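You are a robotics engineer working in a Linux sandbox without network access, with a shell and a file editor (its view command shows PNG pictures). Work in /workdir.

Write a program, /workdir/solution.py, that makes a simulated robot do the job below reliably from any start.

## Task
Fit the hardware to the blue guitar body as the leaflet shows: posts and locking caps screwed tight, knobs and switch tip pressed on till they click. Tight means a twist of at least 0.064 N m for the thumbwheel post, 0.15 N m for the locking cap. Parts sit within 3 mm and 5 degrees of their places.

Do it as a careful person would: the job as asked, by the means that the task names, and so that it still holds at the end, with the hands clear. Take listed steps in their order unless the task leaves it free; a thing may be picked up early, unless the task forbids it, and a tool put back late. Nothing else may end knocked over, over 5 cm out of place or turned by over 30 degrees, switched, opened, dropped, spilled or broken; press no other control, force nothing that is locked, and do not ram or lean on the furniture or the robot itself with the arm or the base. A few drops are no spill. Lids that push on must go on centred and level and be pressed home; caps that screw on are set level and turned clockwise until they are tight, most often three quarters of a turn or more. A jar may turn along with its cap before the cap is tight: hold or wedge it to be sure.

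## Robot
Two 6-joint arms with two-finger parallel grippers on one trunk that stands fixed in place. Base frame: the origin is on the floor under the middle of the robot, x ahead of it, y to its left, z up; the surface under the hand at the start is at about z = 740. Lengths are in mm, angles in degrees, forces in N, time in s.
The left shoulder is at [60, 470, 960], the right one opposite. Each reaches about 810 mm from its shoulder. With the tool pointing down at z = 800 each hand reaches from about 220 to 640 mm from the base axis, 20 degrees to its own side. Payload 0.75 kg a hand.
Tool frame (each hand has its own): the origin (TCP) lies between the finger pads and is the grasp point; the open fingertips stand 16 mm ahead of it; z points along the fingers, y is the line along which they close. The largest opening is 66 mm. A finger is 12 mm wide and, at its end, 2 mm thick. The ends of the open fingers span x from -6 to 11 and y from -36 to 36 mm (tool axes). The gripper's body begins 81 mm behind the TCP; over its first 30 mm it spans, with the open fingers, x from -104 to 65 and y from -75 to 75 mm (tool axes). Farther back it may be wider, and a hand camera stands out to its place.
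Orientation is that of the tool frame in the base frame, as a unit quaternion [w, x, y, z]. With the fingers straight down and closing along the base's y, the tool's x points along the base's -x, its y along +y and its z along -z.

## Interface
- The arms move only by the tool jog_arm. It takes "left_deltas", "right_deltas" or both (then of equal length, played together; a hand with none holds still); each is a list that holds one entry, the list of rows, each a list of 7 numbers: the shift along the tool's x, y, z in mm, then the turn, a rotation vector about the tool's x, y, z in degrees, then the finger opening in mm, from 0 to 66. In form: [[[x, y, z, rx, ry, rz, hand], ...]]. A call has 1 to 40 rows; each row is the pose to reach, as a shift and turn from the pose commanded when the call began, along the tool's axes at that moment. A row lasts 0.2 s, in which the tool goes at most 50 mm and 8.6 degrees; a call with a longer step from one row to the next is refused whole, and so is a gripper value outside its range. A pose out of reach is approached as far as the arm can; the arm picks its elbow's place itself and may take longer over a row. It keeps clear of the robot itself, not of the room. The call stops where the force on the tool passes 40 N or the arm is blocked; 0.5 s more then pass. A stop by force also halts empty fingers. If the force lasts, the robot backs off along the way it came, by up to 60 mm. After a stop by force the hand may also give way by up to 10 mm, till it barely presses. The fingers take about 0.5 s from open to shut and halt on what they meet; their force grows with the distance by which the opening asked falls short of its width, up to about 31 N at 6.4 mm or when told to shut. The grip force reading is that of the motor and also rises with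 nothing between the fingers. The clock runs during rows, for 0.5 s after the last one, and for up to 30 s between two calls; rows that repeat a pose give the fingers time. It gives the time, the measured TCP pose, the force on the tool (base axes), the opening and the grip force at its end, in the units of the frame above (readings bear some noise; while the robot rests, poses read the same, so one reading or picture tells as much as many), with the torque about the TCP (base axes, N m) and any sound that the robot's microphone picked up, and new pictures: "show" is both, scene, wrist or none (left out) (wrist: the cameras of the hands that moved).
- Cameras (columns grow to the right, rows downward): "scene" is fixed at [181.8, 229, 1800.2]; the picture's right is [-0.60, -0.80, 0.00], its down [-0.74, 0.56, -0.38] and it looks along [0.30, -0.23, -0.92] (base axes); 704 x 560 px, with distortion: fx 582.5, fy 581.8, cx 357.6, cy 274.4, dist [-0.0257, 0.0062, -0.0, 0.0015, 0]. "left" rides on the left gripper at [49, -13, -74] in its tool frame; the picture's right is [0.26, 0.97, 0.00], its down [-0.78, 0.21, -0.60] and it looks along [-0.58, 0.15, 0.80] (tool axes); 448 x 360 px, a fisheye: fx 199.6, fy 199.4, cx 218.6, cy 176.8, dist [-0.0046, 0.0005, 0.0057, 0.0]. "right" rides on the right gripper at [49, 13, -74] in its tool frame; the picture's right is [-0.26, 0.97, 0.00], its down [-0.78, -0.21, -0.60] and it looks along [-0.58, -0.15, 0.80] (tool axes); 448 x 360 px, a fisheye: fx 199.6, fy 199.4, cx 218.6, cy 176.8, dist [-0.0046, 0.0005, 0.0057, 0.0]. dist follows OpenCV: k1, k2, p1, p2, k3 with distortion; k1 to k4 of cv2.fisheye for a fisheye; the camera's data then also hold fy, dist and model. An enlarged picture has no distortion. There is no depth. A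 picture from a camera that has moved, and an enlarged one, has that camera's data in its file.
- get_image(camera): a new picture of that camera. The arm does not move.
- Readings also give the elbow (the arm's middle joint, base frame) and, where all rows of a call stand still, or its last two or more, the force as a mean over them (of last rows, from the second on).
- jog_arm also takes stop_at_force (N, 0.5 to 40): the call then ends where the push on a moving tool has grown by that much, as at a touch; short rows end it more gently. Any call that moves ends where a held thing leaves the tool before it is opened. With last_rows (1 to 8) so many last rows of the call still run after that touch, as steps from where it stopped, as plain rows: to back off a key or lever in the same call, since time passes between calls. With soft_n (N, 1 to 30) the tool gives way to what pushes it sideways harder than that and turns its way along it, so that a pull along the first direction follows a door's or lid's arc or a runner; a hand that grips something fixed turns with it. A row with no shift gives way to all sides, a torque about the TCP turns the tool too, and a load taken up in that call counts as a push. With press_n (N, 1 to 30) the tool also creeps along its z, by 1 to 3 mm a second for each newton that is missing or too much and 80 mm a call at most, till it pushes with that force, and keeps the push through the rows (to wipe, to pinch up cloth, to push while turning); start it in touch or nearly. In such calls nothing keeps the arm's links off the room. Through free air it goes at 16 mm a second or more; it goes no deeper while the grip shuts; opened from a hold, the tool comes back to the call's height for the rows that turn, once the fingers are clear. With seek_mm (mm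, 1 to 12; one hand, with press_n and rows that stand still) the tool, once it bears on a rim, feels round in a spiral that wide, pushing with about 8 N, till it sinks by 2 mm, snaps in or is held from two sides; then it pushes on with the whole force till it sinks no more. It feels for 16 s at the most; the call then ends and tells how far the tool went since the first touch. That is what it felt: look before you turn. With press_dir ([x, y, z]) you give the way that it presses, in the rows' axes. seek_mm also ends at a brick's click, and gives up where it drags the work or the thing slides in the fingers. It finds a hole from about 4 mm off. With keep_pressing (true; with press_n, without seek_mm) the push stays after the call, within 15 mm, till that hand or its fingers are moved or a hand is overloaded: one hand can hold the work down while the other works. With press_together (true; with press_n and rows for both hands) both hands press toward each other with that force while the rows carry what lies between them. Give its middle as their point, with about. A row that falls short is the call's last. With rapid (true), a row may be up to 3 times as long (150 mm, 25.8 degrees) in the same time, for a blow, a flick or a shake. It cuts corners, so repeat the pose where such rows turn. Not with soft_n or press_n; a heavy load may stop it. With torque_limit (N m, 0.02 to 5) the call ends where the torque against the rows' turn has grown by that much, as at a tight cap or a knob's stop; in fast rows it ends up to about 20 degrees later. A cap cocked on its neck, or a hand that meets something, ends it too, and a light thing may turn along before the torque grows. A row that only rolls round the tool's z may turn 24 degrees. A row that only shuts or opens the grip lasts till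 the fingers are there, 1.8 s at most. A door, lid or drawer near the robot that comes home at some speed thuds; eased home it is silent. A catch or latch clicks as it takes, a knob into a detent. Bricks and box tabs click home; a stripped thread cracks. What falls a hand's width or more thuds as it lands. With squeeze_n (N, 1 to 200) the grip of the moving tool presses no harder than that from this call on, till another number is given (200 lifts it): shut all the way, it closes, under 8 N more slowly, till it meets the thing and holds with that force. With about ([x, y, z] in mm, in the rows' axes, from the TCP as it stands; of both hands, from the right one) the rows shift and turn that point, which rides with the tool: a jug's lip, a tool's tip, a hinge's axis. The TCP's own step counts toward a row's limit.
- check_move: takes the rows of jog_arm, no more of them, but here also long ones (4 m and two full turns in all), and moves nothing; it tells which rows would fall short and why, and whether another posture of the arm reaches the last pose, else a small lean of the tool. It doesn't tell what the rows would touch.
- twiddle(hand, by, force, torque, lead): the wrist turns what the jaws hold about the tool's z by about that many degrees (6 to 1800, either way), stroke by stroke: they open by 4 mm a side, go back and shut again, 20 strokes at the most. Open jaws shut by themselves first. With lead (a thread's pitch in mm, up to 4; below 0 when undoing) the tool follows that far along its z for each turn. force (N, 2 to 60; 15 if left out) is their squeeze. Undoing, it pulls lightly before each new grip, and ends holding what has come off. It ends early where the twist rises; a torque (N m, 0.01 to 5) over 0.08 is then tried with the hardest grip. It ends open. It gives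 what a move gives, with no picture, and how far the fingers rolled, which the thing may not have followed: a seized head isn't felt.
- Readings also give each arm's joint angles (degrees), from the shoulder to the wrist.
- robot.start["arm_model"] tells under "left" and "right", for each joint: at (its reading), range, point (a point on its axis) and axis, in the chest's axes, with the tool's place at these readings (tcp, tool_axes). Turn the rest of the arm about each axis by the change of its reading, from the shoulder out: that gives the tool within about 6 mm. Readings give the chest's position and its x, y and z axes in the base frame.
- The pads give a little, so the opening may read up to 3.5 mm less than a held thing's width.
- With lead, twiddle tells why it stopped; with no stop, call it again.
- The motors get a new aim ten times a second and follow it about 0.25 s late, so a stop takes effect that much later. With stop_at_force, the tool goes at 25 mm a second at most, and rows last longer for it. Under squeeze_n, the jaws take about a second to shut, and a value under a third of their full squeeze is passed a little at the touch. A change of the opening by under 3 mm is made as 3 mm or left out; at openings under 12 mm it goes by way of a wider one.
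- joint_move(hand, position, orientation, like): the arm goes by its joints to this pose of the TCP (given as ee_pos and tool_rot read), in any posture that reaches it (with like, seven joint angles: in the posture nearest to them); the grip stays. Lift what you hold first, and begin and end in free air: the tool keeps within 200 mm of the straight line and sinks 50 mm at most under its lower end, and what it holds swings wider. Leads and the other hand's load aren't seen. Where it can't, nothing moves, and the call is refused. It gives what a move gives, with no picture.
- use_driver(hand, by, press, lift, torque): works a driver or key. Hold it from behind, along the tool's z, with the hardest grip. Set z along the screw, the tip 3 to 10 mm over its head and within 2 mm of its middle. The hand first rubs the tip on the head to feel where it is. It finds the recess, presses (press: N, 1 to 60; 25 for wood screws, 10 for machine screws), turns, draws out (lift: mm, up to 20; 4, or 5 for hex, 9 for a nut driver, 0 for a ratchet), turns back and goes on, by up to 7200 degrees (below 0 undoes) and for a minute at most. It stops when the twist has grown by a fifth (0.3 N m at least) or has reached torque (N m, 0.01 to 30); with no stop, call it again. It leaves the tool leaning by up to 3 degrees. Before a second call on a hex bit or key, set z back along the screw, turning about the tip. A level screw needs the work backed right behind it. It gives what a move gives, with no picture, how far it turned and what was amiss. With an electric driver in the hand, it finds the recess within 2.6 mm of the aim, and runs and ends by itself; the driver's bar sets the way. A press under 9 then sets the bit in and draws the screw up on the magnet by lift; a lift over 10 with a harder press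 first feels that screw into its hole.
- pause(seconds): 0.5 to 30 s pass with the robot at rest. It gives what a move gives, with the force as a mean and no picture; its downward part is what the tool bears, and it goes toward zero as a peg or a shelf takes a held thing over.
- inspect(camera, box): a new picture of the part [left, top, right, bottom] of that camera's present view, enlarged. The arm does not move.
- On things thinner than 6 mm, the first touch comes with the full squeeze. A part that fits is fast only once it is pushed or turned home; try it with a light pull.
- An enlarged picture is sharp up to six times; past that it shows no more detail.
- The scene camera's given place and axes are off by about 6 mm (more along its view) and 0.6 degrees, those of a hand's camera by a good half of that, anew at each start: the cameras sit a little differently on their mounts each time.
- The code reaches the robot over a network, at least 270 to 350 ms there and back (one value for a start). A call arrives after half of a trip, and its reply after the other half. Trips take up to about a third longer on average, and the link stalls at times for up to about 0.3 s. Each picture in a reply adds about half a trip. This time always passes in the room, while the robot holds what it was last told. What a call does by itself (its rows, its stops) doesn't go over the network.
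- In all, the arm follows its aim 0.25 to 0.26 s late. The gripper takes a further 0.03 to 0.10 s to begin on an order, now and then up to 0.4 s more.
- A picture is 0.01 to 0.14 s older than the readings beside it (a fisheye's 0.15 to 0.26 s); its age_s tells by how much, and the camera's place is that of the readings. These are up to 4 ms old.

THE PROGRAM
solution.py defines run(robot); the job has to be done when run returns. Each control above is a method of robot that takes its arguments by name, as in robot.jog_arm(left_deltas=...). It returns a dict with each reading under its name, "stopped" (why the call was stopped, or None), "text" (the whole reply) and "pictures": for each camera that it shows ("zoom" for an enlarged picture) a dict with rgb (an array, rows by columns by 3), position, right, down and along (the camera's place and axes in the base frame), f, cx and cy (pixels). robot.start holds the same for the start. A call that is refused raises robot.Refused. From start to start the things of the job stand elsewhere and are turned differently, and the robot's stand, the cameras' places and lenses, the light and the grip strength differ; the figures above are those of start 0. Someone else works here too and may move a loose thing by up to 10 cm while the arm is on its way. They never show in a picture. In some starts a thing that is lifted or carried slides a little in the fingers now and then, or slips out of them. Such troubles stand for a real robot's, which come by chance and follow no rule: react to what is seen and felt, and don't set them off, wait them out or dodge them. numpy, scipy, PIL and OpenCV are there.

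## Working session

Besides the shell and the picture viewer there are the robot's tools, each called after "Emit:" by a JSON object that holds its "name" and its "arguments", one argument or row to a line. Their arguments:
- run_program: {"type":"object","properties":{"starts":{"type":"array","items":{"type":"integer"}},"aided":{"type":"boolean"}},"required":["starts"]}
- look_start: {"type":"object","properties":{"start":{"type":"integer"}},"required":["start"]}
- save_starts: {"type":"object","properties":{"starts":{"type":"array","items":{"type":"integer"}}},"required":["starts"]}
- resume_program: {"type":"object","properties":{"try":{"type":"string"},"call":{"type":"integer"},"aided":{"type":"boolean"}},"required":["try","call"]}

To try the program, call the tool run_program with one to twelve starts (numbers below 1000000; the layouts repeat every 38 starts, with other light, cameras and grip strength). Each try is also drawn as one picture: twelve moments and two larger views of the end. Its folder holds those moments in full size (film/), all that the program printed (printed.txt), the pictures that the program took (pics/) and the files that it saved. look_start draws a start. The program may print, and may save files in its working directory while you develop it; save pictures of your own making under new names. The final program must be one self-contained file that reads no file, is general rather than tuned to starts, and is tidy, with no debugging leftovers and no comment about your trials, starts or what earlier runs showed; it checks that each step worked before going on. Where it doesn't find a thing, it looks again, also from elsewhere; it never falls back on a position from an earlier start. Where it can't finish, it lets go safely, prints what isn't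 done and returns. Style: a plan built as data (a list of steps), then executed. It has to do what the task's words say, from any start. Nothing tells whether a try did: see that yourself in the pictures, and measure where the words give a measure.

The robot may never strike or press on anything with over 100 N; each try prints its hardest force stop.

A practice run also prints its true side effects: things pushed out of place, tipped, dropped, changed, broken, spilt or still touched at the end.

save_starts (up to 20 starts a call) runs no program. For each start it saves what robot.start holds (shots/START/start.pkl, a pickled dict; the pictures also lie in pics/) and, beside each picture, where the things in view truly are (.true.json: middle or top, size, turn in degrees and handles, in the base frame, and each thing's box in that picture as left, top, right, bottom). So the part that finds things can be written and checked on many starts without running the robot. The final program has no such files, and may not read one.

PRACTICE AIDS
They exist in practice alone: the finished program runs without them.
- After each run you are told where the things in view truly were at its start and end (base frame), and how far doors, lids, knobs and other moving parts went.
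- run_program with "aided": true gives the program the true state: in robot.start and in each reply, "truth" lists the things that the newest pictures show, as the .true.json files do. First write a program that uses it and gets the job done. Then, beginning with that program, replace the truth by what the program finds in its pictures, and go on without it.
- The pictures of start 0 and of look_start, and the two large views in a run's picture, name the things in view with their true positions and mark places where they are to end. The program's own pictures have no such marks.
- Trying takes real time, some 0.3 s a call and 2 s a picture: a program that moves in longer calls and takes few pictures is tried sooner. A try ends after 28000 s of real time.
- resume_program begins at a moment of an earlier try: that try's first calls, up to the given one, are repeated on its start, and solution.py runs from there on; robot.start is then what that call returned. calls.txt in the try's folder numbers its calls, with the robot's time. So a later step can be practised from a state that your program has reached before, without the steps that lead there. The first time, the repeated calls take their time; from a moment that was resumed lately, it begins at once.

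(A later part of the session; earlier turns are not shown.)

View /workdir/pics/a.png

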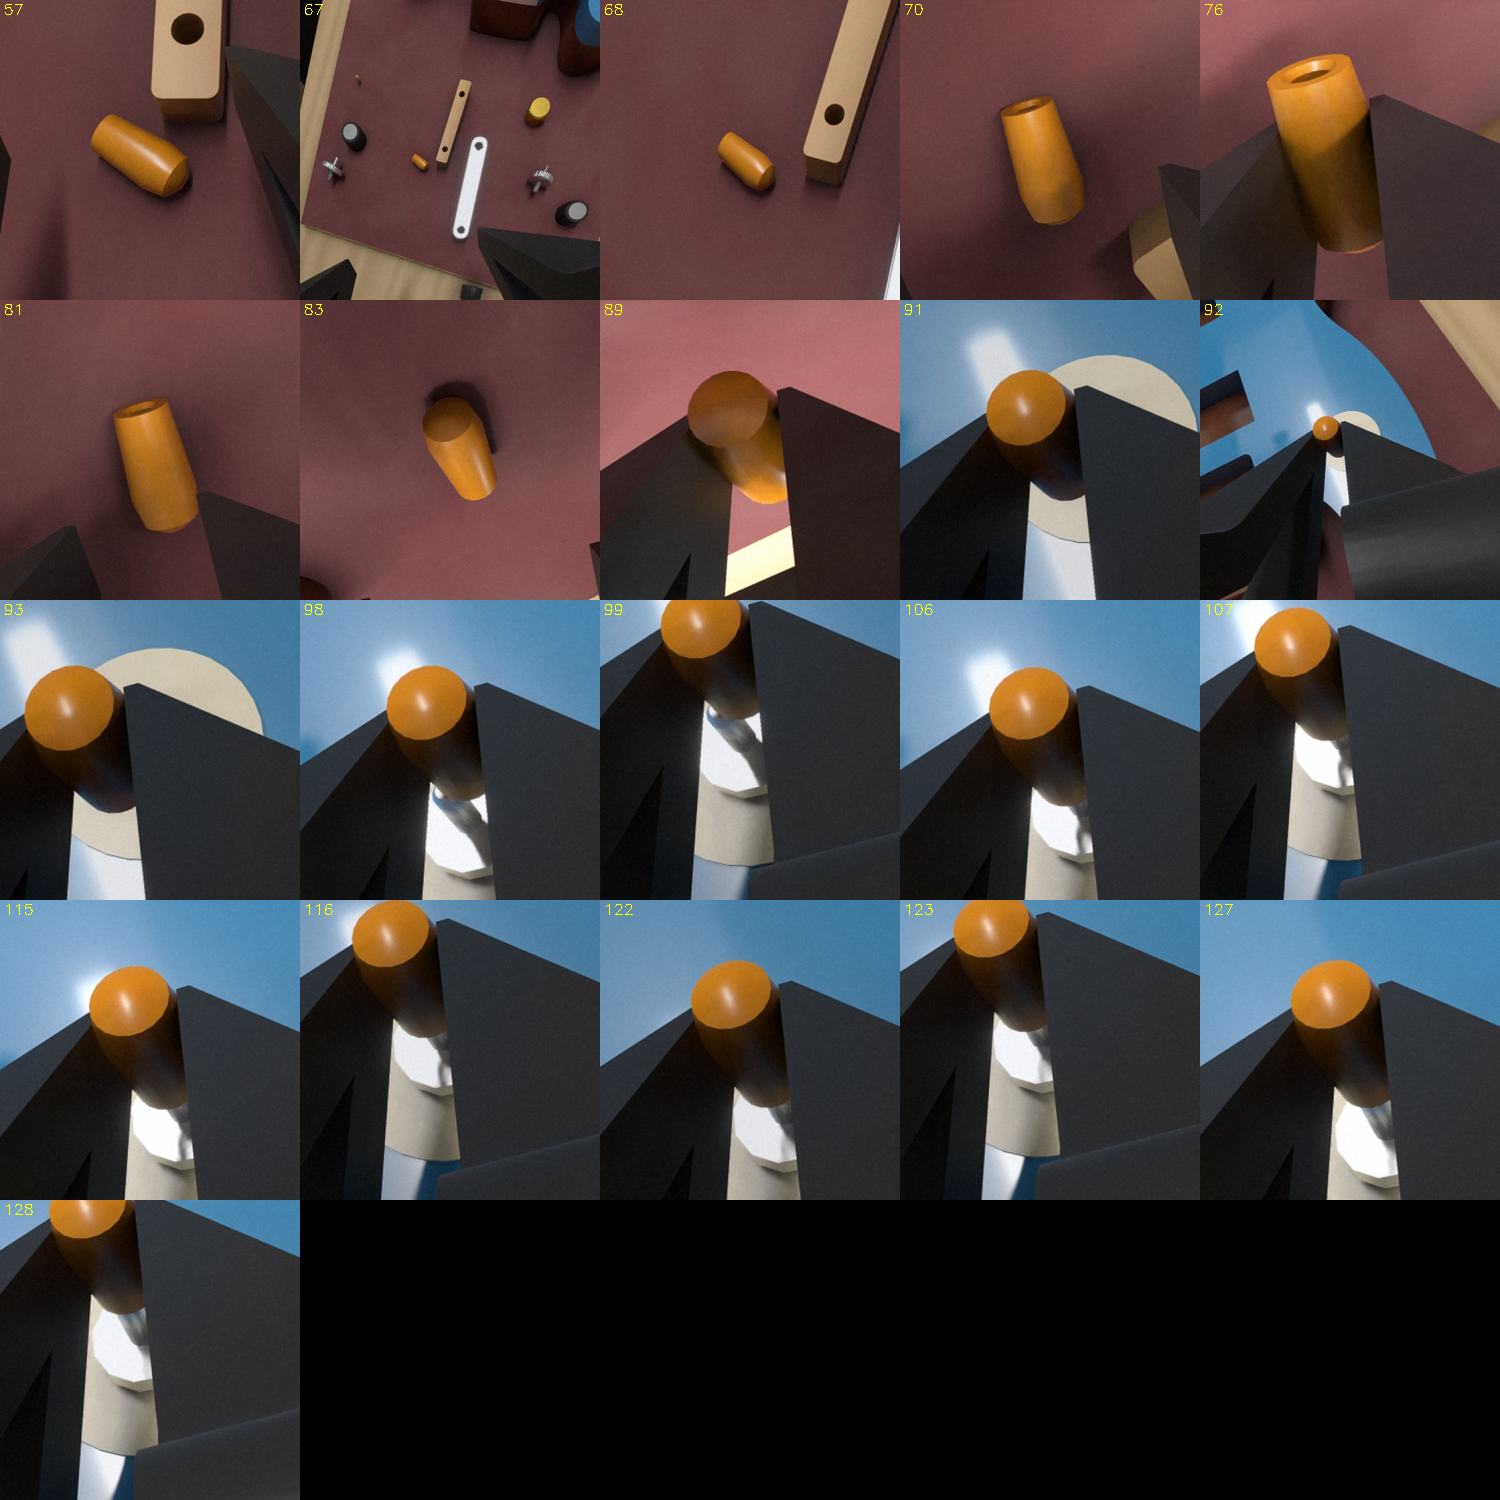

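```bash
cd /workdir && wc -l s/*.py exp/*.py && cat s/k_work.py
```

```text
    96 s/a_geometry.py
    93 s/b_shapes.py
   119 s/c_catalogue.py
   139 s/d_view.py
   120 s/e_bench.py
   214 s/e_find.py
   126 s/f_kinematics.py
   239 s/g_hand.py
    67 s/h_bench.py
   196 s/i_plan.py
   169 s/j_look.py
   363 s/k_work.py
    40 exp/base.py
    37 exp/e1.py
    25 exp/e2.py
    74 exp/e3.py
    27 exp/e4.py
    78 exp/e5.py
    87 exp/rec.py
    30 exp/x1.py
    28 exp/x2.py
    66 exp/x3.py
  2433 total


# ------------------------------------------------------------------- holding

FULL_SQUEEZE = 200
SLIDES = [np.eye(6)[axis] * amount for axis, size in ((0, 3.5), (2, 3.5), (4, 15)) for amount in (size, -size)]


class Hold:
    """A part in a hand's fingers. Its seat is its pose in the tool's frame."""

    def __init__(self, hand, kind, seat):
        self.hand, self.kind, self.seat, self.width = hand, kind, seat, hand.width

    @property
    def pose(self):
        return self.hand.tool @ self.seat

    @property
    def height(self):
        return self.pose[2, 3]

    @property
    def screen(self):
        return self.kind.screen, self.pose, 1

    def tool_for(self, place):
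        return place @ inverse(self.seat)

    def view(self):
        return self.hand.zoom(ball(apply(self.pose, self.kind.middle), self.kind.radius + 8), detail=8)

    def measure(self):
        """Take the seat from a picture. The part may have slid, or be the other way up than it seemed."""
        view, kind = self.view(), self.kind
        pivot, place = view.tool @ pose(PINCH), view.tool @ self.seat
        starts = [place] + [pivot @ moved(np.eye(4), slide) @ inverse(pivot) @ place for slide in SLIDES]
        if kind.round:
            starts.append(moved_about(place, apply(place, Z * np.mean(kind.grips[0][3:5])), np.r_[0, 0, 0, 180 * place[:3, 1]]))
        same, *others = [fit([view], kind.shape, start, spread_about(pivot, start, [1.5, 0.2, 1, 2, 4, 2]),
                             2.5 * scale_at(view, place[:3, 3])) for start in starts]
        other = max(others, key=lambda found: found.score)
        self.seat = inverse(view.tool) @ (other if other.score > same.score + 0.07 else same).pose

    def measure_on(self, level):
        """Take the seat from a picture while the underside rests on a level, which settles the part's distance."""
        view = self.view()
        place = slid(self.pose, view, level - self.height)
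        found = fit([view], self.kind.shape, place, [1, 1, 0.1, 1.5, 1.5, 1.5], 1.5 * scale_at(view, place[:3, 3]))
        self.seat = inverse(view.tool) @ found.pose

    def facing(self, place, obstacles):
        """Of the poses in which the part lies as in this one, the easiest for the hand; None if there is none."""
        grasp = Grasps(inverse(self.seat)[None], np.array([self.width + 1]), np.zeros(1))
        station = Station(self.kind, place, [self.hand], grasp, watched=True, slack=15).check(obstacles)
        return station.best_place() if np.isfinite(station.costs.min()) else None

    def land(self, place, height, overshoot, within):
        """Bring the part down on a place from a height, by the shoulder alone."""
        hand, point, level = self.hand, self.seat[:3, 3], place[2, 3]
        hand.settle(self.tool_for(pose(-height * hand.dip(point)) @ place), point, within)
        hand.sink(self.height - level + overshoot, point)
        if self.height > level + 0.5:
            hand.sink(self.height - level + overshoot + 1, point)

    def lower(self, level):
        """Lower the part to a level, or until something stops it."""
        hand, before = self.hand, np.inf
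        while level + 0.5 < self.height < before - 1:
            before = self.height
            hand.move(*hand.line_to(raised(hand.tool, -min(before - level + 2, 7))), speed=0.3, free=False)

    def let_go(self, rise):
        hand, tool = self.hand, self.hand.tool
        hand.hold = None
        hand.move(*hand.line_to(lifted(tool, rise)), speed=0.6, grip=self.width + 1 + 2 * GAP)


def lifted(tool, rise):
    """A tool pose drawn up so that the open fingers slide past what is between them."""
    return pose(unit(Z - tool[2, 1] * tool[:3, 1]) * rise) @ tool


# ------------------------------------------------------------------- fitting

ATTEMPTS, HOPS = 14, 20
ASIDE = unit((-0.89, 0, -0.45))        # across the camera's line of sight to the fingertips, in the tool's frame


class Fitter(Lookout):
    """Takes parts from the bench to their places."""

    def carry_out(self, step):
        """Fit a part, with as many set-downs and new tries as that takes."""
        part, failures = None, 0
        for _ in range(ATTEMPTS):
            part = part or self.choose(step, failures)
            self.spot = middle_of(part)
            try:
                if (part := self.advance(part, step)) is None:
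                    return
            except Trouble as trouble:
                print(f'{step.name}: {trouble}; looking again')
                self.empty_hands()
                self.hunt(step.kind, [self.spot] * 2)
                part, failures = None, failures + 1
        raise Trouble(f'{ATTEMPTS} attempts were not enough')

    def empty_hands(self):
        """Put down whatever is still held, right where it is."""
        for hold in [hand.hold for hand in self.hands if hand.hold]:
            hold.lower(TABLE - 30)
            hold.let_go(28)

    def choose(self, step, failures):
        """The nearest loose part for a step, or after failures each of the others in turn."""
        if not self.bench.of_kind(step.kind):
            self.hunt(step.kind, (SURVEY_POINTS + BODY_POINTS) * 2)
        parts = sorted(self.bench.of_kind(step.kind), key=lambda part: norm(middle_of(part)[:2] - step.at))
        if not parts:
            raise Trouble(f'no {step.kind.name} is to be seen')
        return parts[failures % len(parts)]

    def advance(self, part, step):
        """Take a part one leg of its way. Gives it as it lies afterwards, or None once it is fitted."""
        kind = part.kind
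        try:
            transfer = plan(part, step.place(step.seat), self.hands, self.bench.obstacles(part))
        except Trouble:
            self.bench.forget(part)
            raise
        hand, tool = transfer.hand, transfer.source @ transfer.grasp
        self.travel(hand, lifted(tool, 28), opening=max(transfer.opening, 36))
        found, view = self.look_again(hand, part)
        place = nearest_alike(kind, found.pose, part.pose)
        if angle_between(place[:3, 2], part.pose[:3, 2]) > 8 or norm(change_to(place, part.pose)[3:]) > 10:
            return found
        expected = pose(part.pose[:3, 3], place[:3, :3]) if norm(middle_of(found) - middle_of(part)) < 5 else place
        tool = fit([view], kind.shape, place, [1.2, 1.2, 0.7, 0.5, 0.5, 3], 5, expected).pose @ inverse(part.pose) @ tool
        self.bench.forget(found)
        try:
            hold = self.pick(kind, transfer, tool)
            if not transfer.final:
                return self.set_down(hold, transfer.target @ transfer.grasp)
            return None if self.put_on(hold, step) else self.set_down(hold, tool)
        except Trouble as trouble:
            self.spot = apply(hand.tool, PINCH)
            if not hand.hold:
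                raise
            print(f'{step.name}: {trouble}; putting it back')
            return self.set_down(hand.hold, tool)

    def pick(self, kind, transfer, tool):
        """Take up a part from a tool pose."""
        hand = transfer.hand
        hand.move(*hand.line_to(lifted(tool, 14)), opening=transfer.opening)
        hand.move(*hand.line_to(tool), speed=0.4)
        hand.settle(tool)
        hand.grip(0, squeeze_n=FULL_SQUEEZE)
        seat = pose((apply(inverse(hand.tool), apply(tool, PINCH)) - PINCH) * [1, 0, 1]) @ inverse(transfer.grasp)
        hand.hold = hold = Hold(hand, kind, seat)
        if abs(hand.width - transfer.width + 1) > 4:
            hold.let_go(25)
            raise Trouble('the fingers did not get hold of it')
        hand.move(*hand.line_to(raised(hand.tool, 25)), speed=0.6)
        hold.measure()
        return hold

    def set_down(self, hold, tool):
        """Put a held part down from about this tool pose. Gives it as it lies then."""
        hand, kind = hold.hand, hold.kind
        tool = raised(tool, rise_to_rest(kind, tool @ hold.seat))
        self.travel(hand, raised(tool, 14))
        hand.move(*hand.line_to(raised(tool, 2)), speed=0.4)
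        hand.sink(hand.tool[2, 3] - tool[2, 3] + 2.5, hold.seat[:3, 3])
        place = hold.pose
        hold.let_go(28)
        self.spot = place[:3, 3]
        return self.look_again(hand, Found(kind, place, 1, True))[0]

    def sight_body(self, hand, step, screens=()):
        """How the body is shifted as the hand's camera sees it, which makes up for the arm's errors."""
        view = hand.zoom(ball(step.place(0)[:3, 3], 75), [*screens, *self.bench.screens()])
        return fit([view], LANDMARKS, np.eye(4), spread_about(pose(view.eye), np.eye(4), [1, 1, 1, 0.2, 0.2, 0.2]), 7).pose

    def sight_mate(self, hand, step, shift, screens):
        """The shift, as the thing that a step's part goes on bears it out."""
        shape, nominal, single = step.mate
        view = hand.zoom(apply(nominal, shape.points * 1.3), [*screens, *self.bench.screens(single)], detail=6)
        found = fit([view], shape, shift @ nominal, [0.5, 0.5, 0.15, 0.1, 0.1, 0.5], 1.2 * scale_at(view, nominal[:3, 3]))
        return found.pose @ inverse(nominal) if found.seen > 12 else shift

    def put_on(self, hold, step):
        """Take a held part to its place and fasten it. Tells whether the grasp allows that."""
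        hand = hold.hand
        for _ in range(2):
            place = hold.facing(step.place(step.seat), self.bench.obstacles())
            if place is None:
                return False
            mouth, before = raised(place, step.mouth - step.seat), hold.seat
            hover = self.hover(step, hold.tool_for(mouth))
            self.travel(hand, hover)
            hold.measure()
            if norm(change_to(hold.seat, before)[3:]) < 8:
                break
        else:
            return False
        shift = self.sight_mate(hand, step, self.sight_body(hand, step, [hold.screen]), [hold.screen])
        hand.clicked = False
        self.insert(hold, step, mouth, shift)
        step.fasten(self, hold, step, hover, shift)
        self.bench.fitted.append(Found(step.kind, step.place(step.home), 1, True))
        return True

    def hover(self, step, tool):
        """A pose above and beside a tool pose at the mouth, from which the camera sees past the part."""
        aside, height = tool[:3, :3] @ ASIDE, max(14, 30 - step.mouth)
        return pose(Z * height + aside * [1, 1, 0] * max(min(step.kind.radius, 26) + 4 - height * aside[2], 0)) @ tool

    def insert(self, hold, step, mouth, shift):
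        """Lower a part onto its mate. Each landing on the rim rules out a patch of where the opening may be.

        A small part first touches the rim on purpose, which tells how far it is from the camera.
        """
        hand, level = hold.hand, (shift @ mouth)[2, 3]
        offsets = np.mgrid[-2:2:41j, -2:2:41j, 0:1].reshape(3, -1).T
        odds = np.exp(-0.5 * (norm(offsets, axis=1) / 0.45) ** 2)
        first = hold.tool_for(shift @ mouth @ pose(Y * step.rim))
        hand.move(*hand.line_to(raised(first, 14))[:-1], hand.within_reach(raised(first, 4)), speed=0.4)
        if step.rim:
            hold.land(shift @ mouth @ pose(Y * step.rim), 4, 6.5, (0.6, 1.5, 3))
            if hold.height < level - 4.5:
                raise Trouble('it misses the rim')
            hold.measure_on(level)
            shift = self.sight_mate(hand, step, shift, [hold.screen])
        for _ in range(HOPS):
            best = offsets[cv2.GaussianBlur(odds.reshape(41, 41), (0, 0), 10 * step.play).argmax()]
            hold.land(pose(best) @ shift @ mouth, 2.5, 4.5, (step.play, 1.2, min(60 * step.play / step.kind.radius, 1.5)))
            if hold.height < level - 0.6:
                hold.lower(level - step.mouth + step.seat)
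                if hold.height < level - 0.6 * (step.mouth - step.seat) and norm((hold.pose - shift @ mouth)[:2, 3]) < 3.5:
                    return
            hold.measure_on(level if hold.height > level - (0.3 if step.rim else 2) else hold.height)
            shift = self.sight_mate(hand, step, shift, [hold.screen])
            tried = (hold.pose - shift @ mouth)[:3, 3] * [1, 1, 0]
            odds *= 1 - 0.85 * ramp(abs(offsets - tried).max(axis=1), step.play + 0.2, step.play - 0.1)
            if hold.height < level - 1:
                hand.move(*hand.line_to(raised(hand.tool, level - hold.height + 2)), speed=0.3, free=False)
        hand.move(*hand.line_to(raised(hand.tool, 15)), speed=0.5)
        raise Trouble('it does not go in')

    def examine(self, hand, step, hover):
        """See from the hover pose how a part sits on its place."""
        self.travel(hand, hover, opening=max(hand.opening, 45))
        shift, shape = self.sight_body(hand, step), step.kind.shape
        view = hand.zoom(ball(apply(step.place(step.seat), step.kind.middle), step.kind.radius + 12),
                         [(BODY_BLOCK, shift, 0), *self.bench.screens()])
        starts = [shift @ step.place(level) for level in np.linspace(step.home, step.mouth, int(step.mouth - step.home) // 3 + 2)]
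        found = max((fit([view], shape, start, [0.4, 0.4, 1.5, 1.5, 1.5, 1], 2 * scale_at(view, start[:3, 3]))
                     for start in starts), key=lambda found: found.score)
        return found._replace(pose=inverse(shift) @ found.pose), shift

    def lay(self, hold, step, hover, shift):
        hold.let_go(14)
        self.examine(hold.hand, step, hover)

    def press(self, hold, step, hover, shift):
        """Press a part on with the shut fingertips until it clicks."""
        hold.let_go(14)
        top = 2 * step.kind.middle
        hand, tool = best_press(apply(step.place(step.seat), top), self.hands, self.bench.obstacles(), self.idle())
        tip = apply(inverse(tool), apply(step.place(step.seat), top))
        hand.clicked = hold.hand.clicked
        for _ in range(3):
            found, shift = self.examine(hand, step, raised(tool, 14))
            if hand.clicked:
                return
            touch = pose(apply(shift @ found.pose, top) - apply(tool, tip)) @ tool
            hand.move(*hand.line_to(pose(-3 * hand.dip(tip)) @ touch), speed=0.4, grip=0, squeeze_n=FULL_SQUEEZE)
            hand.settle(pose(-3 * hand.dip(tip)) @ touch, tip, (0.6, 1.5, 5))
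            hand.sink(8, tip)
            self.bear_down(hand, tip)
            hand.move(*hand.line_to(raised(hand.tool, 14)), speed=0.6)

    def bear_down(self, hand, tip):
        """Push down harder and harder, until there is a click or the fingers slide."""
        joints, start, force = hand.joints, apply(hand.tool, tip), 4
        for harder in (13, 18, 23, 28, 32):
            pushed = hand.push([*np.linspace(force, harder, 4), harder, harder], tip, joints)
            force = harder
            if hand.clicked or not pushed or norm(apply(hand.tool, tip) - start) > 5:
                break
        if pushed:
            hand.push(np.linspace(force, 0, 4), tip, joints)

    def screw(self, hold, step, hover, shift):
        """Turn a part down in strokes, until the fingers slip on it."""
        hand, opening = hold.hand, hold.width + 1 + 2 * GAP
        hold.let_go(14)
        self.examine(hand, step, hover)
        _, tools = best_stroke(step.kind, shift @ step.place(step.home), [hand], self.bench.obstacles())
        self.travel(hand, raised(tools[0], 14), opening=opening)
        hand.move(*hand.line_to(tools[0]), speed=0.4)
        for _ in range(int(TWIST[1] / (5 * len(tools) - 5)) + 1):
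            hand.settle(tools[0], within=(1.3, 1.2, 4))
            hand.move(*map(hand.model.joints, tools[1:]), free=False, grip=0, squeeze_n=TWIST[0])
            hand.move(*[hand.within_reach(raised(tool, 3)) for tool in tools[-2:0:-1]], hand.model.joints(tools[0]), grip=opening)
        hand.move(*hand.line_to(raised(hand.tool, 14)), speed=0.6)
        self.examine(hand, step, hover)


# ------------------------------------------------------------------- the plan

TWIST = [12, 2000]


class Step(namedtuple('Step', 'kind at mouth seat home play rim mate fasten')):
    """A part and its place.

    mouth, seat, home: the heights of its underside where it meets its mate, comes to rest, and is fastened.
    play: how far off it may be and still go in. rim: how far off it lands squarely on the rim.
    mate: what it goes on.
    """

    @property
    def name(self):
        return f'{self.kind.name} at ({self.at[0]:g}, {self.at[1]:g})'

    def place(self, level):
        return pose((*self.at, level))


def on(shape, at, level=0, pair=False):
    """A mate: its shape, its pose, and the shape of which it may be a pair."""
    return joined((shape, 0, [(43, 0), (-43, 0)])) if pair else shape, pose((*at, level)), shape


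PLAN = [
    Step(BLACK_PICKUP, CAVITIES[0], 0, -16, -16, 0.4, 0, on(CAVITY, CAVITIES[0]), Fitter.lay),
    Step(CREAM_PICKUP, CAVITIES[1], 0, -16, -16, 0.4, 0, on(CAVITY, CAVITIES[1]), Fitter.lay),
    Step(RING, CAVITIES[0], 10, 0, 0, 0.4, 0, on(BLACK_PICKUP.shape, CAVITIES[0], -16), Fitter.lay),
    Step(RING, CAVITIES[1], 10, 0, 0, 0.4, 0, on(CREAM_PICKUP.shape, CAVITIES[1], -16), Fitter.lay),
    *[Step(POST, at, 0.15, -6.2, -9.7, 0.5, 5, on(BUSHING, at), Fitter.screw) for at in BUSHINGS],
    Step(BRIDGE, (0, 44), 17.3, 6.2, 6.2, 0.5, 0, on(POST.shape, (0, 44), -9.7, pair=True), Fitter.lay),
    *[Step(SADDLE, (x, 44), 18, 14, 14, 0.3, 5.5, on(BRIDGE.shape, (0, 44), 6.2), Fitter.lay) for x in POCKETS[::-1]],
    Step(TAILPIECE, (0, 92), 22.6, 2, 2, 0.4, 0, on(STUD, (0, 92), pair=True), Fitter.lay),
    *[Step(CAP, at, 22.6, 19.3, 14.8, 0.5, 6.5, on(STUD, at), Fitter.screw) for at in STUDS],
    *[Step(KNOB, at, 15.4, 4.7, 2.3, 0.6, 0, on(POT, at), Fitter.press) for at in POTS],
    Step(TIP, SWITCH, 15, 11.4, 8, 0.6, 2.4, on(LEVER, SWITCH), Fitter.press),
]


def run(robot):
    fitter, remaining = Fitter(robot), list(PLAN)
    try:
        fitter.prepare()
        while remaining:
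            fitter.carry_out(remaining[0])
            remaining.pop(0)
    except Trouble as trouble:
        print(f'Stopped: {trouble}. Not done: ' + ', '.join(step.name for step in remaining))
    for hand in list(fitter.out):
        fitter.park(hand)
```

```bash
cd /workdir && cat s/g_hand.py s/j_look.py
```

```text
# ---------------------------------------------------------------------- hands

PINCH = np.array([3.4, 0.5, 14.75])        # the middle between the fingertips, in the tool's frame
FINGER_SECTIONS = np.array([(16, -1.8, 8.5, 0, 2), (-9, -9.2, 17.2, 1.7, 12.8), (-34, -19, 24.5, 3, 22),
                            (-75, -30, 30, 3, 45)])      # z, then the spans in x and y
FINGER = np.array([(x, y, z - 16 + PINCH[2]) for z in (16, 13, 10, 6, 1, -4, -10, -17, -25, -34, -50, -70)
                   for section in [[np.interp(-z, -FINGER_SECTIONS[:, 0], side) for side in FINGER_SECTIONS.T]]
                   for x in np.linspace(*section[1:3], 3 if z > 8 else 5) for y in section[3:]])
HOUSING = np.array([(x, y, z) for x in (-42, -6, 30) for y in range(-75, 76, 25) for z in (-72, -103)]
                   + [(x, y, z) for x, z in ((-70, -100), (-100, -92), (-118, -118), (-76, -140)) for y in (-21, 0, 21)]
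                   + [(x, y, z) for x, z in ((47, -67), (63, -80), (60, -105)) for y in (-26, -9, 9, 26)]
                   + [(x, y, z) for x in (-35, 35) for y in (-42, 42) for z in (-140, -185, -230)], float)


def finger_points(opening):
    """Points on both fingers, in the tool's frame."""
    return np.vstack([(FINGER + Y * opening / 2) * [1, side, 1] + Y * PINCH[1] for side in (1, -1)])


def gripper_shape(opening):
    points = finger_points(opening).reshape(2, -1, 3)
    return Shape([*points, block(45, 90, -110, -75, (-10, 0))], spacing=50)


def fingertips(opening):
    """The ends of the fingers as their camera sees them."""
    end = np.array([(-1.8, 0, 0), (8.5, 0, 0), (-1.3, 2, 0), (8, 2, 0),
                    (-9.2, 1.7, -25), (17.2, 1.7, -25), (-9.2, 12.8, -25), (13, 12.8, -25)]) + Y * opening / 2
    shape = Shape([end * [1, side, 1] + PINCH * [0, 1, 1] for side in (1, -1)], spacing=1.5)
    shape.sharp &= shape.points[:, 2] > PINCH[2] - 24.5
    return shape


def pointing(heading, lean):
    """A tool's turn: fingers down and their camera toward the heading's back, then leaned toward the heading."""
    return turn(Z * heading) @ turn(Y * (180 - lean))


def paced(waypoints, speed=1.0):
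    """Joint angles a row apart along straight joint moves through the waypoints, eased in and out."""
    dense = np.vstack([waypoints[:1]] + [np.linspace(a, b, int(abs(b - a).max() / 3) + 2)[1:]
                                         for a, b in zip(waypoints, waypoints[1:])])
    tools = [forward(joints) for joints in dense]
    steps = [max(norm(change[:3]) / 42, norm(change[3:]) / 7.5, 1e-6) for change in map(change_to, tools[1:], tools)]
    progress = np.r_[0, np.cumsum(steps)] / speed
    count = int(progress[-1] + min(2.2, 0.9 + 3 * np.sqrt(progress[-1])))
    pace = np.minimum(np.minimum(np.arange(count) + 1, np.arange(count, 0, -1)), 2.5) if count else np.ones(1)
    return np.array([np.interp(np.cumsum(pace) / pace.sum() * progress[-1], progress, angles) for angles in dense.T]).T


class Hand:
    """One arm with its gripper and camera. It leads each joint by that joint's sag and friction."""

    HOME = pose((250, 0, 60), pointing(0, 0))
    STIFFNESS = np.radians([110, 265, 250, 65, 100, 30])     # N m for a degree

    def __init__(self, robot, side):
        sign = SIDES[side]
        self.robot, self.side, self.fold = robot, side, np.array([sign, 1, 1, sign, 1, sign])
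        self.base = np.array([60, -470 * sign, 960])
        self.model = Calibration(side, pose(self.base - (490, -70, 793)))
        self.lead = np.array([[0, 0, -0.1, 0, -0.1, 0], [0.1, 0.8, 0.38, 0.16, 0.16, 0.16]]).T     # sag, friction
        self.doubt = np.array([np.diag([0.2, 0.3 * friction]) ** 2 for friction in self.lead[:, 1]])
        self.opening, self.hold, self.clicked = 66.0, None, False
        self.tint, self.lens_shifts = 0.0, []
        self.lens = View(robot.start['pictures'][side], np.eye(4))
        self.read(robot.start)
        self.aim = None

    def read(self, reply):
        """Take in a reply's readings. The joint angles are rounded, so the tool's pose refines them."""
        self.reply = reply
        joints = np.array(reply[f'{self.side}_joint angles'])[[0, 1, 3, 4, 5, 6]] * self.fold
        tool = pose(reply[f'{self.side}_ee_pos'] - self.base,
                    Rotation.from_quat(np.roll(reply[f'{self.side}_tool_rot'], -1)).as_matrix())
        self.joints = joints + np.linalg.lstsq(np.vstack([jacobian(joints), 1.4 * np.eye(6)]),
                                               np.r_[change_to(tool, forward(joints)), np.zeros(6)], rcond=None)[0]
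        self.width = reply[f'{self.side}_grip_width']
        self.clicked |= 'snap' in reply['text'] or 'click' in reply['text']
        if self.side in reply.get('pictures', {}):
            read_camera = self.camera_in(reply['pictures'][self.side]) @ inverse(MOUNTS[self.side])
            self.lens_shifts.append(read_camera[:3, 3] - forward(self.joints)[:3, 3])

    @property
    def tool(self):
        return self.model.tool(self.joints)

    def camera_in(self, picture):
        u, _, vt = np.linalg.svd(np.array([picture['right'], picture['down'], picture['along']]).T)
        return pose(picture['position'] - self.base, u @ vt)

    def view_of(self, picture, screens):
        """A view from this hand's camera; the picture's data also tell where the arm was."""
        read_tool = pose(-np.median(self.lens_shifts, axis=0)) @ self.camera_in(picture) @ inverse(MOUNTS[self.side])
        self.joints = backward(read_tool)
        fingers = gripper_shape(self.width), self.tool, 0.5 if self.opening < self.width else 2
        view = View(picture, self.model.camera(self.joints), [fingers, *screens], self.tint)
        view.joints, view.tool = self.joints, self.tool
        return view

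    def zoom(self, points, screens=(), detail=4):
        """An enlarged view that takes in the points, with at most so many pixels to the millimetre."""
        self.lens.camera = self.model.camera(self.joints)
        pixels = self.lens.project(points)
        half = np.clip(np.ptp(pixels, axis=0).max() / 2, 30, 150)
        middle = np.clip((pixels.min(axis=0) + pixels.max(axis=0)) / 2, half, self.lens.size - half)
        box = [int(round(value)) for value in (*(middle - half), *(middle + half))]
        picture = self.robot.inspect(camera=self.side, box=box)['pictures']['zoom']
        depth = max(apply(inverse(self.lens.camera), points)[:, 2].mean(), 60)
        return self.view_of(shrunk(picture, detail * depth / picture['f']), screens)

    def resume(self):
        """Tell the arm its pose outright, since rows count from the pose that it was last told."""
        self.aim = self.joints + self.offset(self.joints, 0)
        tool = forward(self.aim)
        self.read(self.robot.joint_move(
            hand=self.side, position=(tool[:3, 3] + self.base).tolist(),
            orientation=np.roll(Rotation.from_matrix(tool[:3, :3]).as_quat(), 1).tolist()))

    def offset(self, joints, sense):
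        """How far the aim has to lead the joints while they move in the given senses."""
        return self.lead[:, 0] - Y[[0, 1, 0, 0, 0, 0]] * 0.15 * (weight_on(joints)[1] - 6.5) + sense * self.lead[:, 1]

    def send(self, aims, opening=None, **options):
        """Give the motors a row for each aim. Tells whether the rows ran to their end."""
        self.opening = self.opening if opening is None else float(np.clip(opening, 0, 66))
        tools = [forward(self.aim)]
        for last, aim in zip([self.aim, *aims], aims):
            change = change_to(forward(aim), tools[-1])
            count = int(max(norm(change[:3]) / 48, norm(change[3:]) / 8.3)) + 1
            tools += [forward(between) for between in np.linspace(last, aim, count + 1)[1:]]
        for first in range(0, len(tools) - 1, 40):
            steps = inverse(tools[first]) @ np.array(tools[first + 1:first + 41])
            rows = [[*step[:3, 3].tolist(), *turn_of(step).tolist(), self.opening] for step in steps]
            extra = options if first + 41 >= len(tools) else {}
            self.read(self.robot.jog_arm(**{f'{self.side}_deltas': [rows]}, **extra))
            if stopped := self.reply['stopped']:
                break
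        self.aim = aims[-1]
        if stopped:
            self.resume()
        if self.hold and self.width < self.hold.width - 3:
            self.hold = None
            raise Trouble('it slipped out of the fingers')
        return not stopped

    def move(self, *waypoints, speed=1.0, free=True, grip=None, **options):
        """Go through joint waypoints, after a grip if one is given. Tells whether the arm got there.

        What a move in free air falls short by teaches the lead.
        """
        if self.aim is None:
            self.resume()
        start, goal = self.joints, waypoints[-1]
        aims, marks, sense = [], start, np.zeros(6)
        if grip is not None:
            aims, options['opening'] = [self.aim], grip
        for joints in paced(np.array([start, *waypoints]), speed):
            moving = abs(joints - marks) > 0.02
            sense, marks = np.where(moving, np.sign(joints - marks), sense), np.where(moving, joints, marks)
            aims.append(joints + self.offset(joints, sense))
        if not self.send(aims + aims[-1:] * 2 + [goal + self.offset(goal, 0)], **options):
            return False
        if free and abs(goal - self.joints).max() > 4:
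            self.resume()
            return False
        if free:
            self.learn(goal - self.joints, sense, goal - start)
        return True

    def learn(self, shortfall, sense, travel):
        for joint in np.flatnonzero(sense):
            doubt, part = self.doubt[joint], np.array([1, sense[joint]])
            doubt += np.diag([0.02 + 0.002 * abs(travel[joint]), 0.003 + 0.0005 * abs(travel[joint])]) ** 2
            gain = doubt @ part / (part @ doubt @ part + 0.06 ** 2)
            self.lead[joint] += gain * np.clip(shortfall[joint], -0.6, 0.6)
            doubt -= np.outer(gain, part @ doubt)

    def grip(self, opening, **options):
        """Open or shut the fingers where they are."""
        return self.send([self.aim], opening, **options)

    def line_to(self, tool, step=12):
        """The joint waypoints of a straight move."""
        start = self.tool
        change = change_to(tool, start)
        count = int(norm(change[:3]) / step) + 1
        return [self.within_reach(moved(start, change * (k + 1) / count)) for k in range(count)]

    def within_reach(self, tool):
        """The joints for a tool pose, drawn in toward the shoulder if the arm is too short for it."""
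        for _ in range(100):
            if span_of(inverse(self.model.shoulder) @ tool) < LONGEST_SPAN + 6:
                break
            tool = pose(2 * unit(self.model.shoulder[:3, 3] - apply(tool, -LINKS[5])) * [1, 1, 0]) @ tool
        return self.model.joints(tool)

    def rates(self, point):
        """How a point of the tool's frame shifts, and the tool turns, for a degree of each joint."""
        rates = jacobian(self.joints + self.model.bend(self.joints))
        rates[:3] += np.radians(np.cross(rates[3:].T, self.tool[:3, :3] @ point)).T
        return rates

    def dip(self, point):
        """The way that a point of the tool's frame goes for each millimetre that the shoulder alone lowers it."""
        way = self.rates(point)[:3, 1]
        return way / -way[2]

    def settle(self, tool, point=PINCH, within=(0.8, 0.8, 1.5), tries=4):
        """Bring a point of the tool's frame to where it is at a tool pose, moving as few of the big joints as may be.

        within: the tolerances across the way that the shoulder lowers the point, along it, and in the heading.
        """
        across, along, heading = within
        weights = np.diag(1 / np.array([across, across, along, 1.5, 1.5, heading]))
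        weights[:2, 2] = self.dip(point)[:2] / across
        for attempt in range(tries + 1):
            error = weights @ np.r_[apply(tool, point) - apply(self.tool, point), change_to(tool, self.tool)[3:]]
            if (abs(error) < 1).all() or attempt == tries:
                return (abs(error) < 2).all()
            rates = weights @ self.rates(point)
            for joints in ([3, 4, 5], [1, 3, 4, 5], [0, 3, 4, 5], [0, 1, 3, 4, 5], list(range(6))):
                step = np.zeros(6)
                step[joints] = np.linalg.lstsq(rates[:, joints], error, rcond=None)[0]
                if (abs(error - rates @ step) < 0.7).all():
                    break
            self.move(self.joints + step)

    def sink(self, depth, point):
        """Lower a point of the tool's frame by the shoulder alone, so that no other joint slips."""
        return self.move(self.joints + Y[[0, 1, 0, 0, 0, 0]] * depth / -self.rates(point)[2, 1], free=False)

    def push(self, forces, point, joints):
        """Lean on the joints' springs, from where they stood, so that a point of the tool's frame pushes straight down."""
        bends = np.degrees(self.rates(point)[2] / -1000) / self.STIFFNESS
        rest = joints + self.offset(joints, np.clip(bends * 200, -1, 1))
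        return self.send([rest + bends * force for force in forces])


# ------------------------------------------------------------------- looking

SIGHT = unit((-0.15, 0, 1))        # a line of sight that passes the fingers, in the tool's frame
STANCES = np.array([pointing(heading, lean) for heading in range(0, 360, 15) for lean in range(-42, 60, 10)])
CALIBRATION_POSES = [(60, 150, 0, 0), (70, 95, 80, 10), (20, 110, 150, -25), (90, 135, -75, 15), (30, 95, -140, -30),
                     (150, 110, 0, 35), (120, 185, 0, -20), (10, 85, 20, 40)]     # back, up, heading, lean
SURVEY_POINTS = [(x, y, MAT) for y in (335, -345) for x in (-115, 25, 165)]
BODY_POINTS = [(0, 110, 0), (0, -100, 0), (-150, 0, MAT), (170, 0, MAT)]


class Lookout:
    """Moves the hands about the bench and looks at it."""

    def __init__(self, robot):
        self.bench, self.hands = Bench(), [Hand(robot, side) for side in SIDES]
        self.bench.platform = 190 + self.hands[0].model.shoulder[0, 3] - 60
        self.out, self.looks = list(self.hands), []

    def idle(self):
        return [hand for hand in self.hands if hand not in self.out]

    def park(self, hand):
        self.out.remove(hand)
        self.carry(hand, hand.model.shoulder @ Hand.HOME)

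    def travel(self, hand, tool, **options):
        """Take a hand to a pose. The other hand withdraws first."""
        for other in [other for other in self.out if other is not hand]:
            self.park(other)
        self.out = [hand]
        self.carry(hand, tool, **options)

    def carry(self, hand, tool, **options):
        """Move a hand over the bench; after a stop, higher and more slowly."""
        for speed, margin in ((1, 12), (0.5, 30), (0.3, 60)):
            if hand.move(*self.way(hand, tool, max(hand.width, options.get('opening', 0)), margin), speed=speed, **options):
                return
        raise Trouble(f'the {hand.side} arm is held up on its way')

    def way(self, hand, tool, opening, margin):
        """Joint waypoints on the lowest level at which the gripper and its load pass over everything."""
        obstacles, start, goal = self.bench.obstacles(), hand.tool, hand.within_reach(tool)
        load = apply(hand.hold.seat, hand.hold.kind.shape.points[::12]) if hand.hold else np.zeros((0, 3))
        for level in np.r_[-100, np.arange(-20, 260, 20)]:
            ends = [hand.within_reach(raised(end, max(level - end[2, 3], 0))) for end in (start, tool)]
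            between = np.linspace(*ends, int(abs(ends[1] - ends[0]).max() / 1.5) + 2) + hand.model.bend(goal)
            tools = hand.model.shoulder @ np.array([forward(joints) for joints in between])
            away = np.min([norm(tools[:, :2, 3] - end[:2, 3], axis=1) + 60 * norm(tools[:, :3, :2] - end[:3, :2], axis=(1, 2))
                           for end in (start, tool)], axis=0) > 6
            if (obstacles.headroom(tools[away], opening, load) > margin).all():
                break
        return [joints for joints, end in zip(ends, (start, tool)) if level > end[2, 3]] + [goal]

    def prepare(self):
        """Calibrate both hands, find the leaflet and take stock of the parts."""
        left, right = self.hands
        views = self.calibrate(right)
        left.model.errors[left.model.SHIFT] = right.model.errors[right.model.SHIFT]
        views += self.calibrate(left)
        self.bench.platform = 130 + left.model.shoulder[0, 3]
        leaflet, score = find_leaflet(views)
        if score > 0.6:
            self.bench.leaflet, self.bench.leaflet_width = leaflet, 1
        for point in SURVEY_POINTS:
            self.survey(np.array(point, float))

    def calibrate(self, hand):
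        """Learn where the hand truly is from pictures of the body and of its own fingers."""
        model, views = hand.model, []
        for back, height, heading, lean in CALIBRATION_POSES:
            outward = unit(-model.shoulder[:3, 3] * [1, 1, 0])
            tool = pose(Z * height - outward * back, pointing(bearing(outward) - heading * SIDES[hand.side], lean))
            joints = hand.within_reach(tool)
            if (joints < JOINT_RANGE[0]).any() or (joints > JOINT_RANGE[1]).any():
                continue
            self.travel(hand, tool, show='wrist', opening=66)
            view, place = hand.view_of(hand.reply['pictures'][hand.side], []), np.eye(4)
            if len(views) < 3:
                view.use(blueness(view.rgb) * 100)
                place = fit([view], BODY, find_body(view)[0], [30, 30, 10, 5, 5, 5], 30).pose
                view.use(view.rgb)
            found = fit([view], BODY, place, [30, 30, 10, 5, 5, 5], 8)
            if found.score > 0.45 and found.seen > 25:
                model.note(view.joints, inverse(view.camera) @ found.pose, model.weigh(found, view.eye, model.PLAY))
                model.solve()
                views.append(view)
        if len(views) < 5:
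            raise Trouble(f'the {hand.side} camera does not find the guitar body')
        self.find_fingers(hand)
        for view in views:
            view.camera, view.screens = model.camera(view.joints), [(gripper_shape(66), model.tool(view.joints), 3)]
        hand.tint = tint_of(views)
        for view in views:
            view.tint = hand.tint
        return views

    def find_fingers(self, hand):
        hand.grip(24)
        view = hand.zoom(apply(hand.tool, ball(PINCH - 8 * Z, 24)), detail=10)
        view.camera, view.screens = hand.model.mount, []
        spread = np.diag([0.1, 0.1, 0.6, 0.15, 0.15, 0.4]) ** 2
        spread[:3, :3] += hand.model.covariance[hand.model.MOUNT, hand.model.MOUNT][:3, :3]
        found = fit([view], fingertips(hand.width), np.eye(4), 4 * spread, 20)
        if found.score > 0.4:
            play = np.r_[0.1, 0.1, 0.6, 0.3, 0.3, 0.5]
            hand.model.note(None, inverse(view.camera) @ found.pose, hand.model.weigh(found, view.eye, play))
            hand.model.solve()

    def look_at(self, point, distance, slant):
        """Bring a hand to where it sees a point, from another direction than in earlier looks."""
        obstacles, choices, sights = self.bench.obstacles(), [], STANCES @ SIGHT
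        stale = sum(4 * ramp(norm(sights - sight, axis=1), 0.7, 0.2) for at, sight in self.looks if norm(at - point) < 60)
        for hand, further in itertools.product(self.hands, (1, 1.3, 1.7)):
            tools, eyes = np.tile(np.eye(4), (len(STANCES), 1, 1)), point - distance * further * sights
            tools[:, :3, :3], tools[:, :3, 3] = STANCES, eyes - STANCES @ hand.model.mount[:3, 3]
            joints, costs = hand.model.strain(tools)
            costs += (abs(np.degrees(np.arccos(-sights[:, 2])) - slant) / 20 + 4 * (further - 1) + 2 * (hand not in self.out)
                      + np.nan_to_num(abs(joints - hand.joints)).max(axis=1) / 60 + 5 * ~obstacles.in_sight(eyes, point))
            costs = np.where(obstacles.headroom(tools, 66) > 12, costs + stale, np.inf)
            choices.append((costs.min(), len(choices), hand, tools[costs.argmin()]))
        cost, _, hand, tool = min(choices)
        if np.isinf(cost):
            raise Trouble('no camera can get near')
        self.travel(hand, tool, opening=66)
        self.looks.append((point, tool[:3, :3] @ SIGHT))
        return hand

    def picture(self, hand, point, radius):
        """A classified view of a point's surroundings from where the hand is."""
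        view = hand.zoom(ball(point, radius), [(LEAFLET_SHAPE, self.bench.leaflet, 8)])
        classify(view, self.bench.solids())
        return view

    def survey(self, point):
        """Look over the surroundings of a point, and take note of the parts that were not known."""
        hand = self.look_at(point, 250, 22)
        wide = self.picture(hand, point, 135)
        tried = [middle_of(part) for part in self.bench.loose if part.kind.radius < 30]
        hide(wide, self.bench.solids(), 4)
        self.bench.note(find_parts([wide], large=True))
        while spots := [spot for pixel, size, _, whole in patches(wide) for spot in [wide.on_level(pixel, MAT + 5)]
                        if (whole or size < 30) and size < 60 and all(norm(spot - other) > 12 for other in tried)
                        and angle_between(wide.eye - spot, Z) < 50]:
            tried.append(spots[0])
            self.bench.note(find_parts([self.picture(hand, spots[0], 40), wide], large=False))

    def look_again(self, hand, part):
        """Bring what is known of a loose part up to date. Gives it as it lies now, and the view."""
        self.bench.forget(part)
        view = self.picture(hand, middle_of(part), part.kind.radius + 18)
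        same = refine(part.kind, part.pose, [view])
        other = max((search(kind, [view], view.project(middle_of(part)), 10) for kind in KINDS
                     if 0.5 < kind.radius / part.kind.radius < 2), key=lambda found: found.score)
        best = other if other.score > same.score + 0.06 else same
        if best.score > 0.42:
            self.bench.note([best])
        if best.score <= 0.42 or best.kind is not part.kind:
            raise Trouble('it is not where it was')
        return best, view

    def hunt(self, kind, points):
        """Look around one point after another until one more part of a kind is known."""
        known = len(self.bench.of_kind(kind))
        for point in points:
            self.survey(np.array([*point[:2], GROUND.at(point)]))
            if len(self.bench.of_kind(kind)) > known:
                return
```

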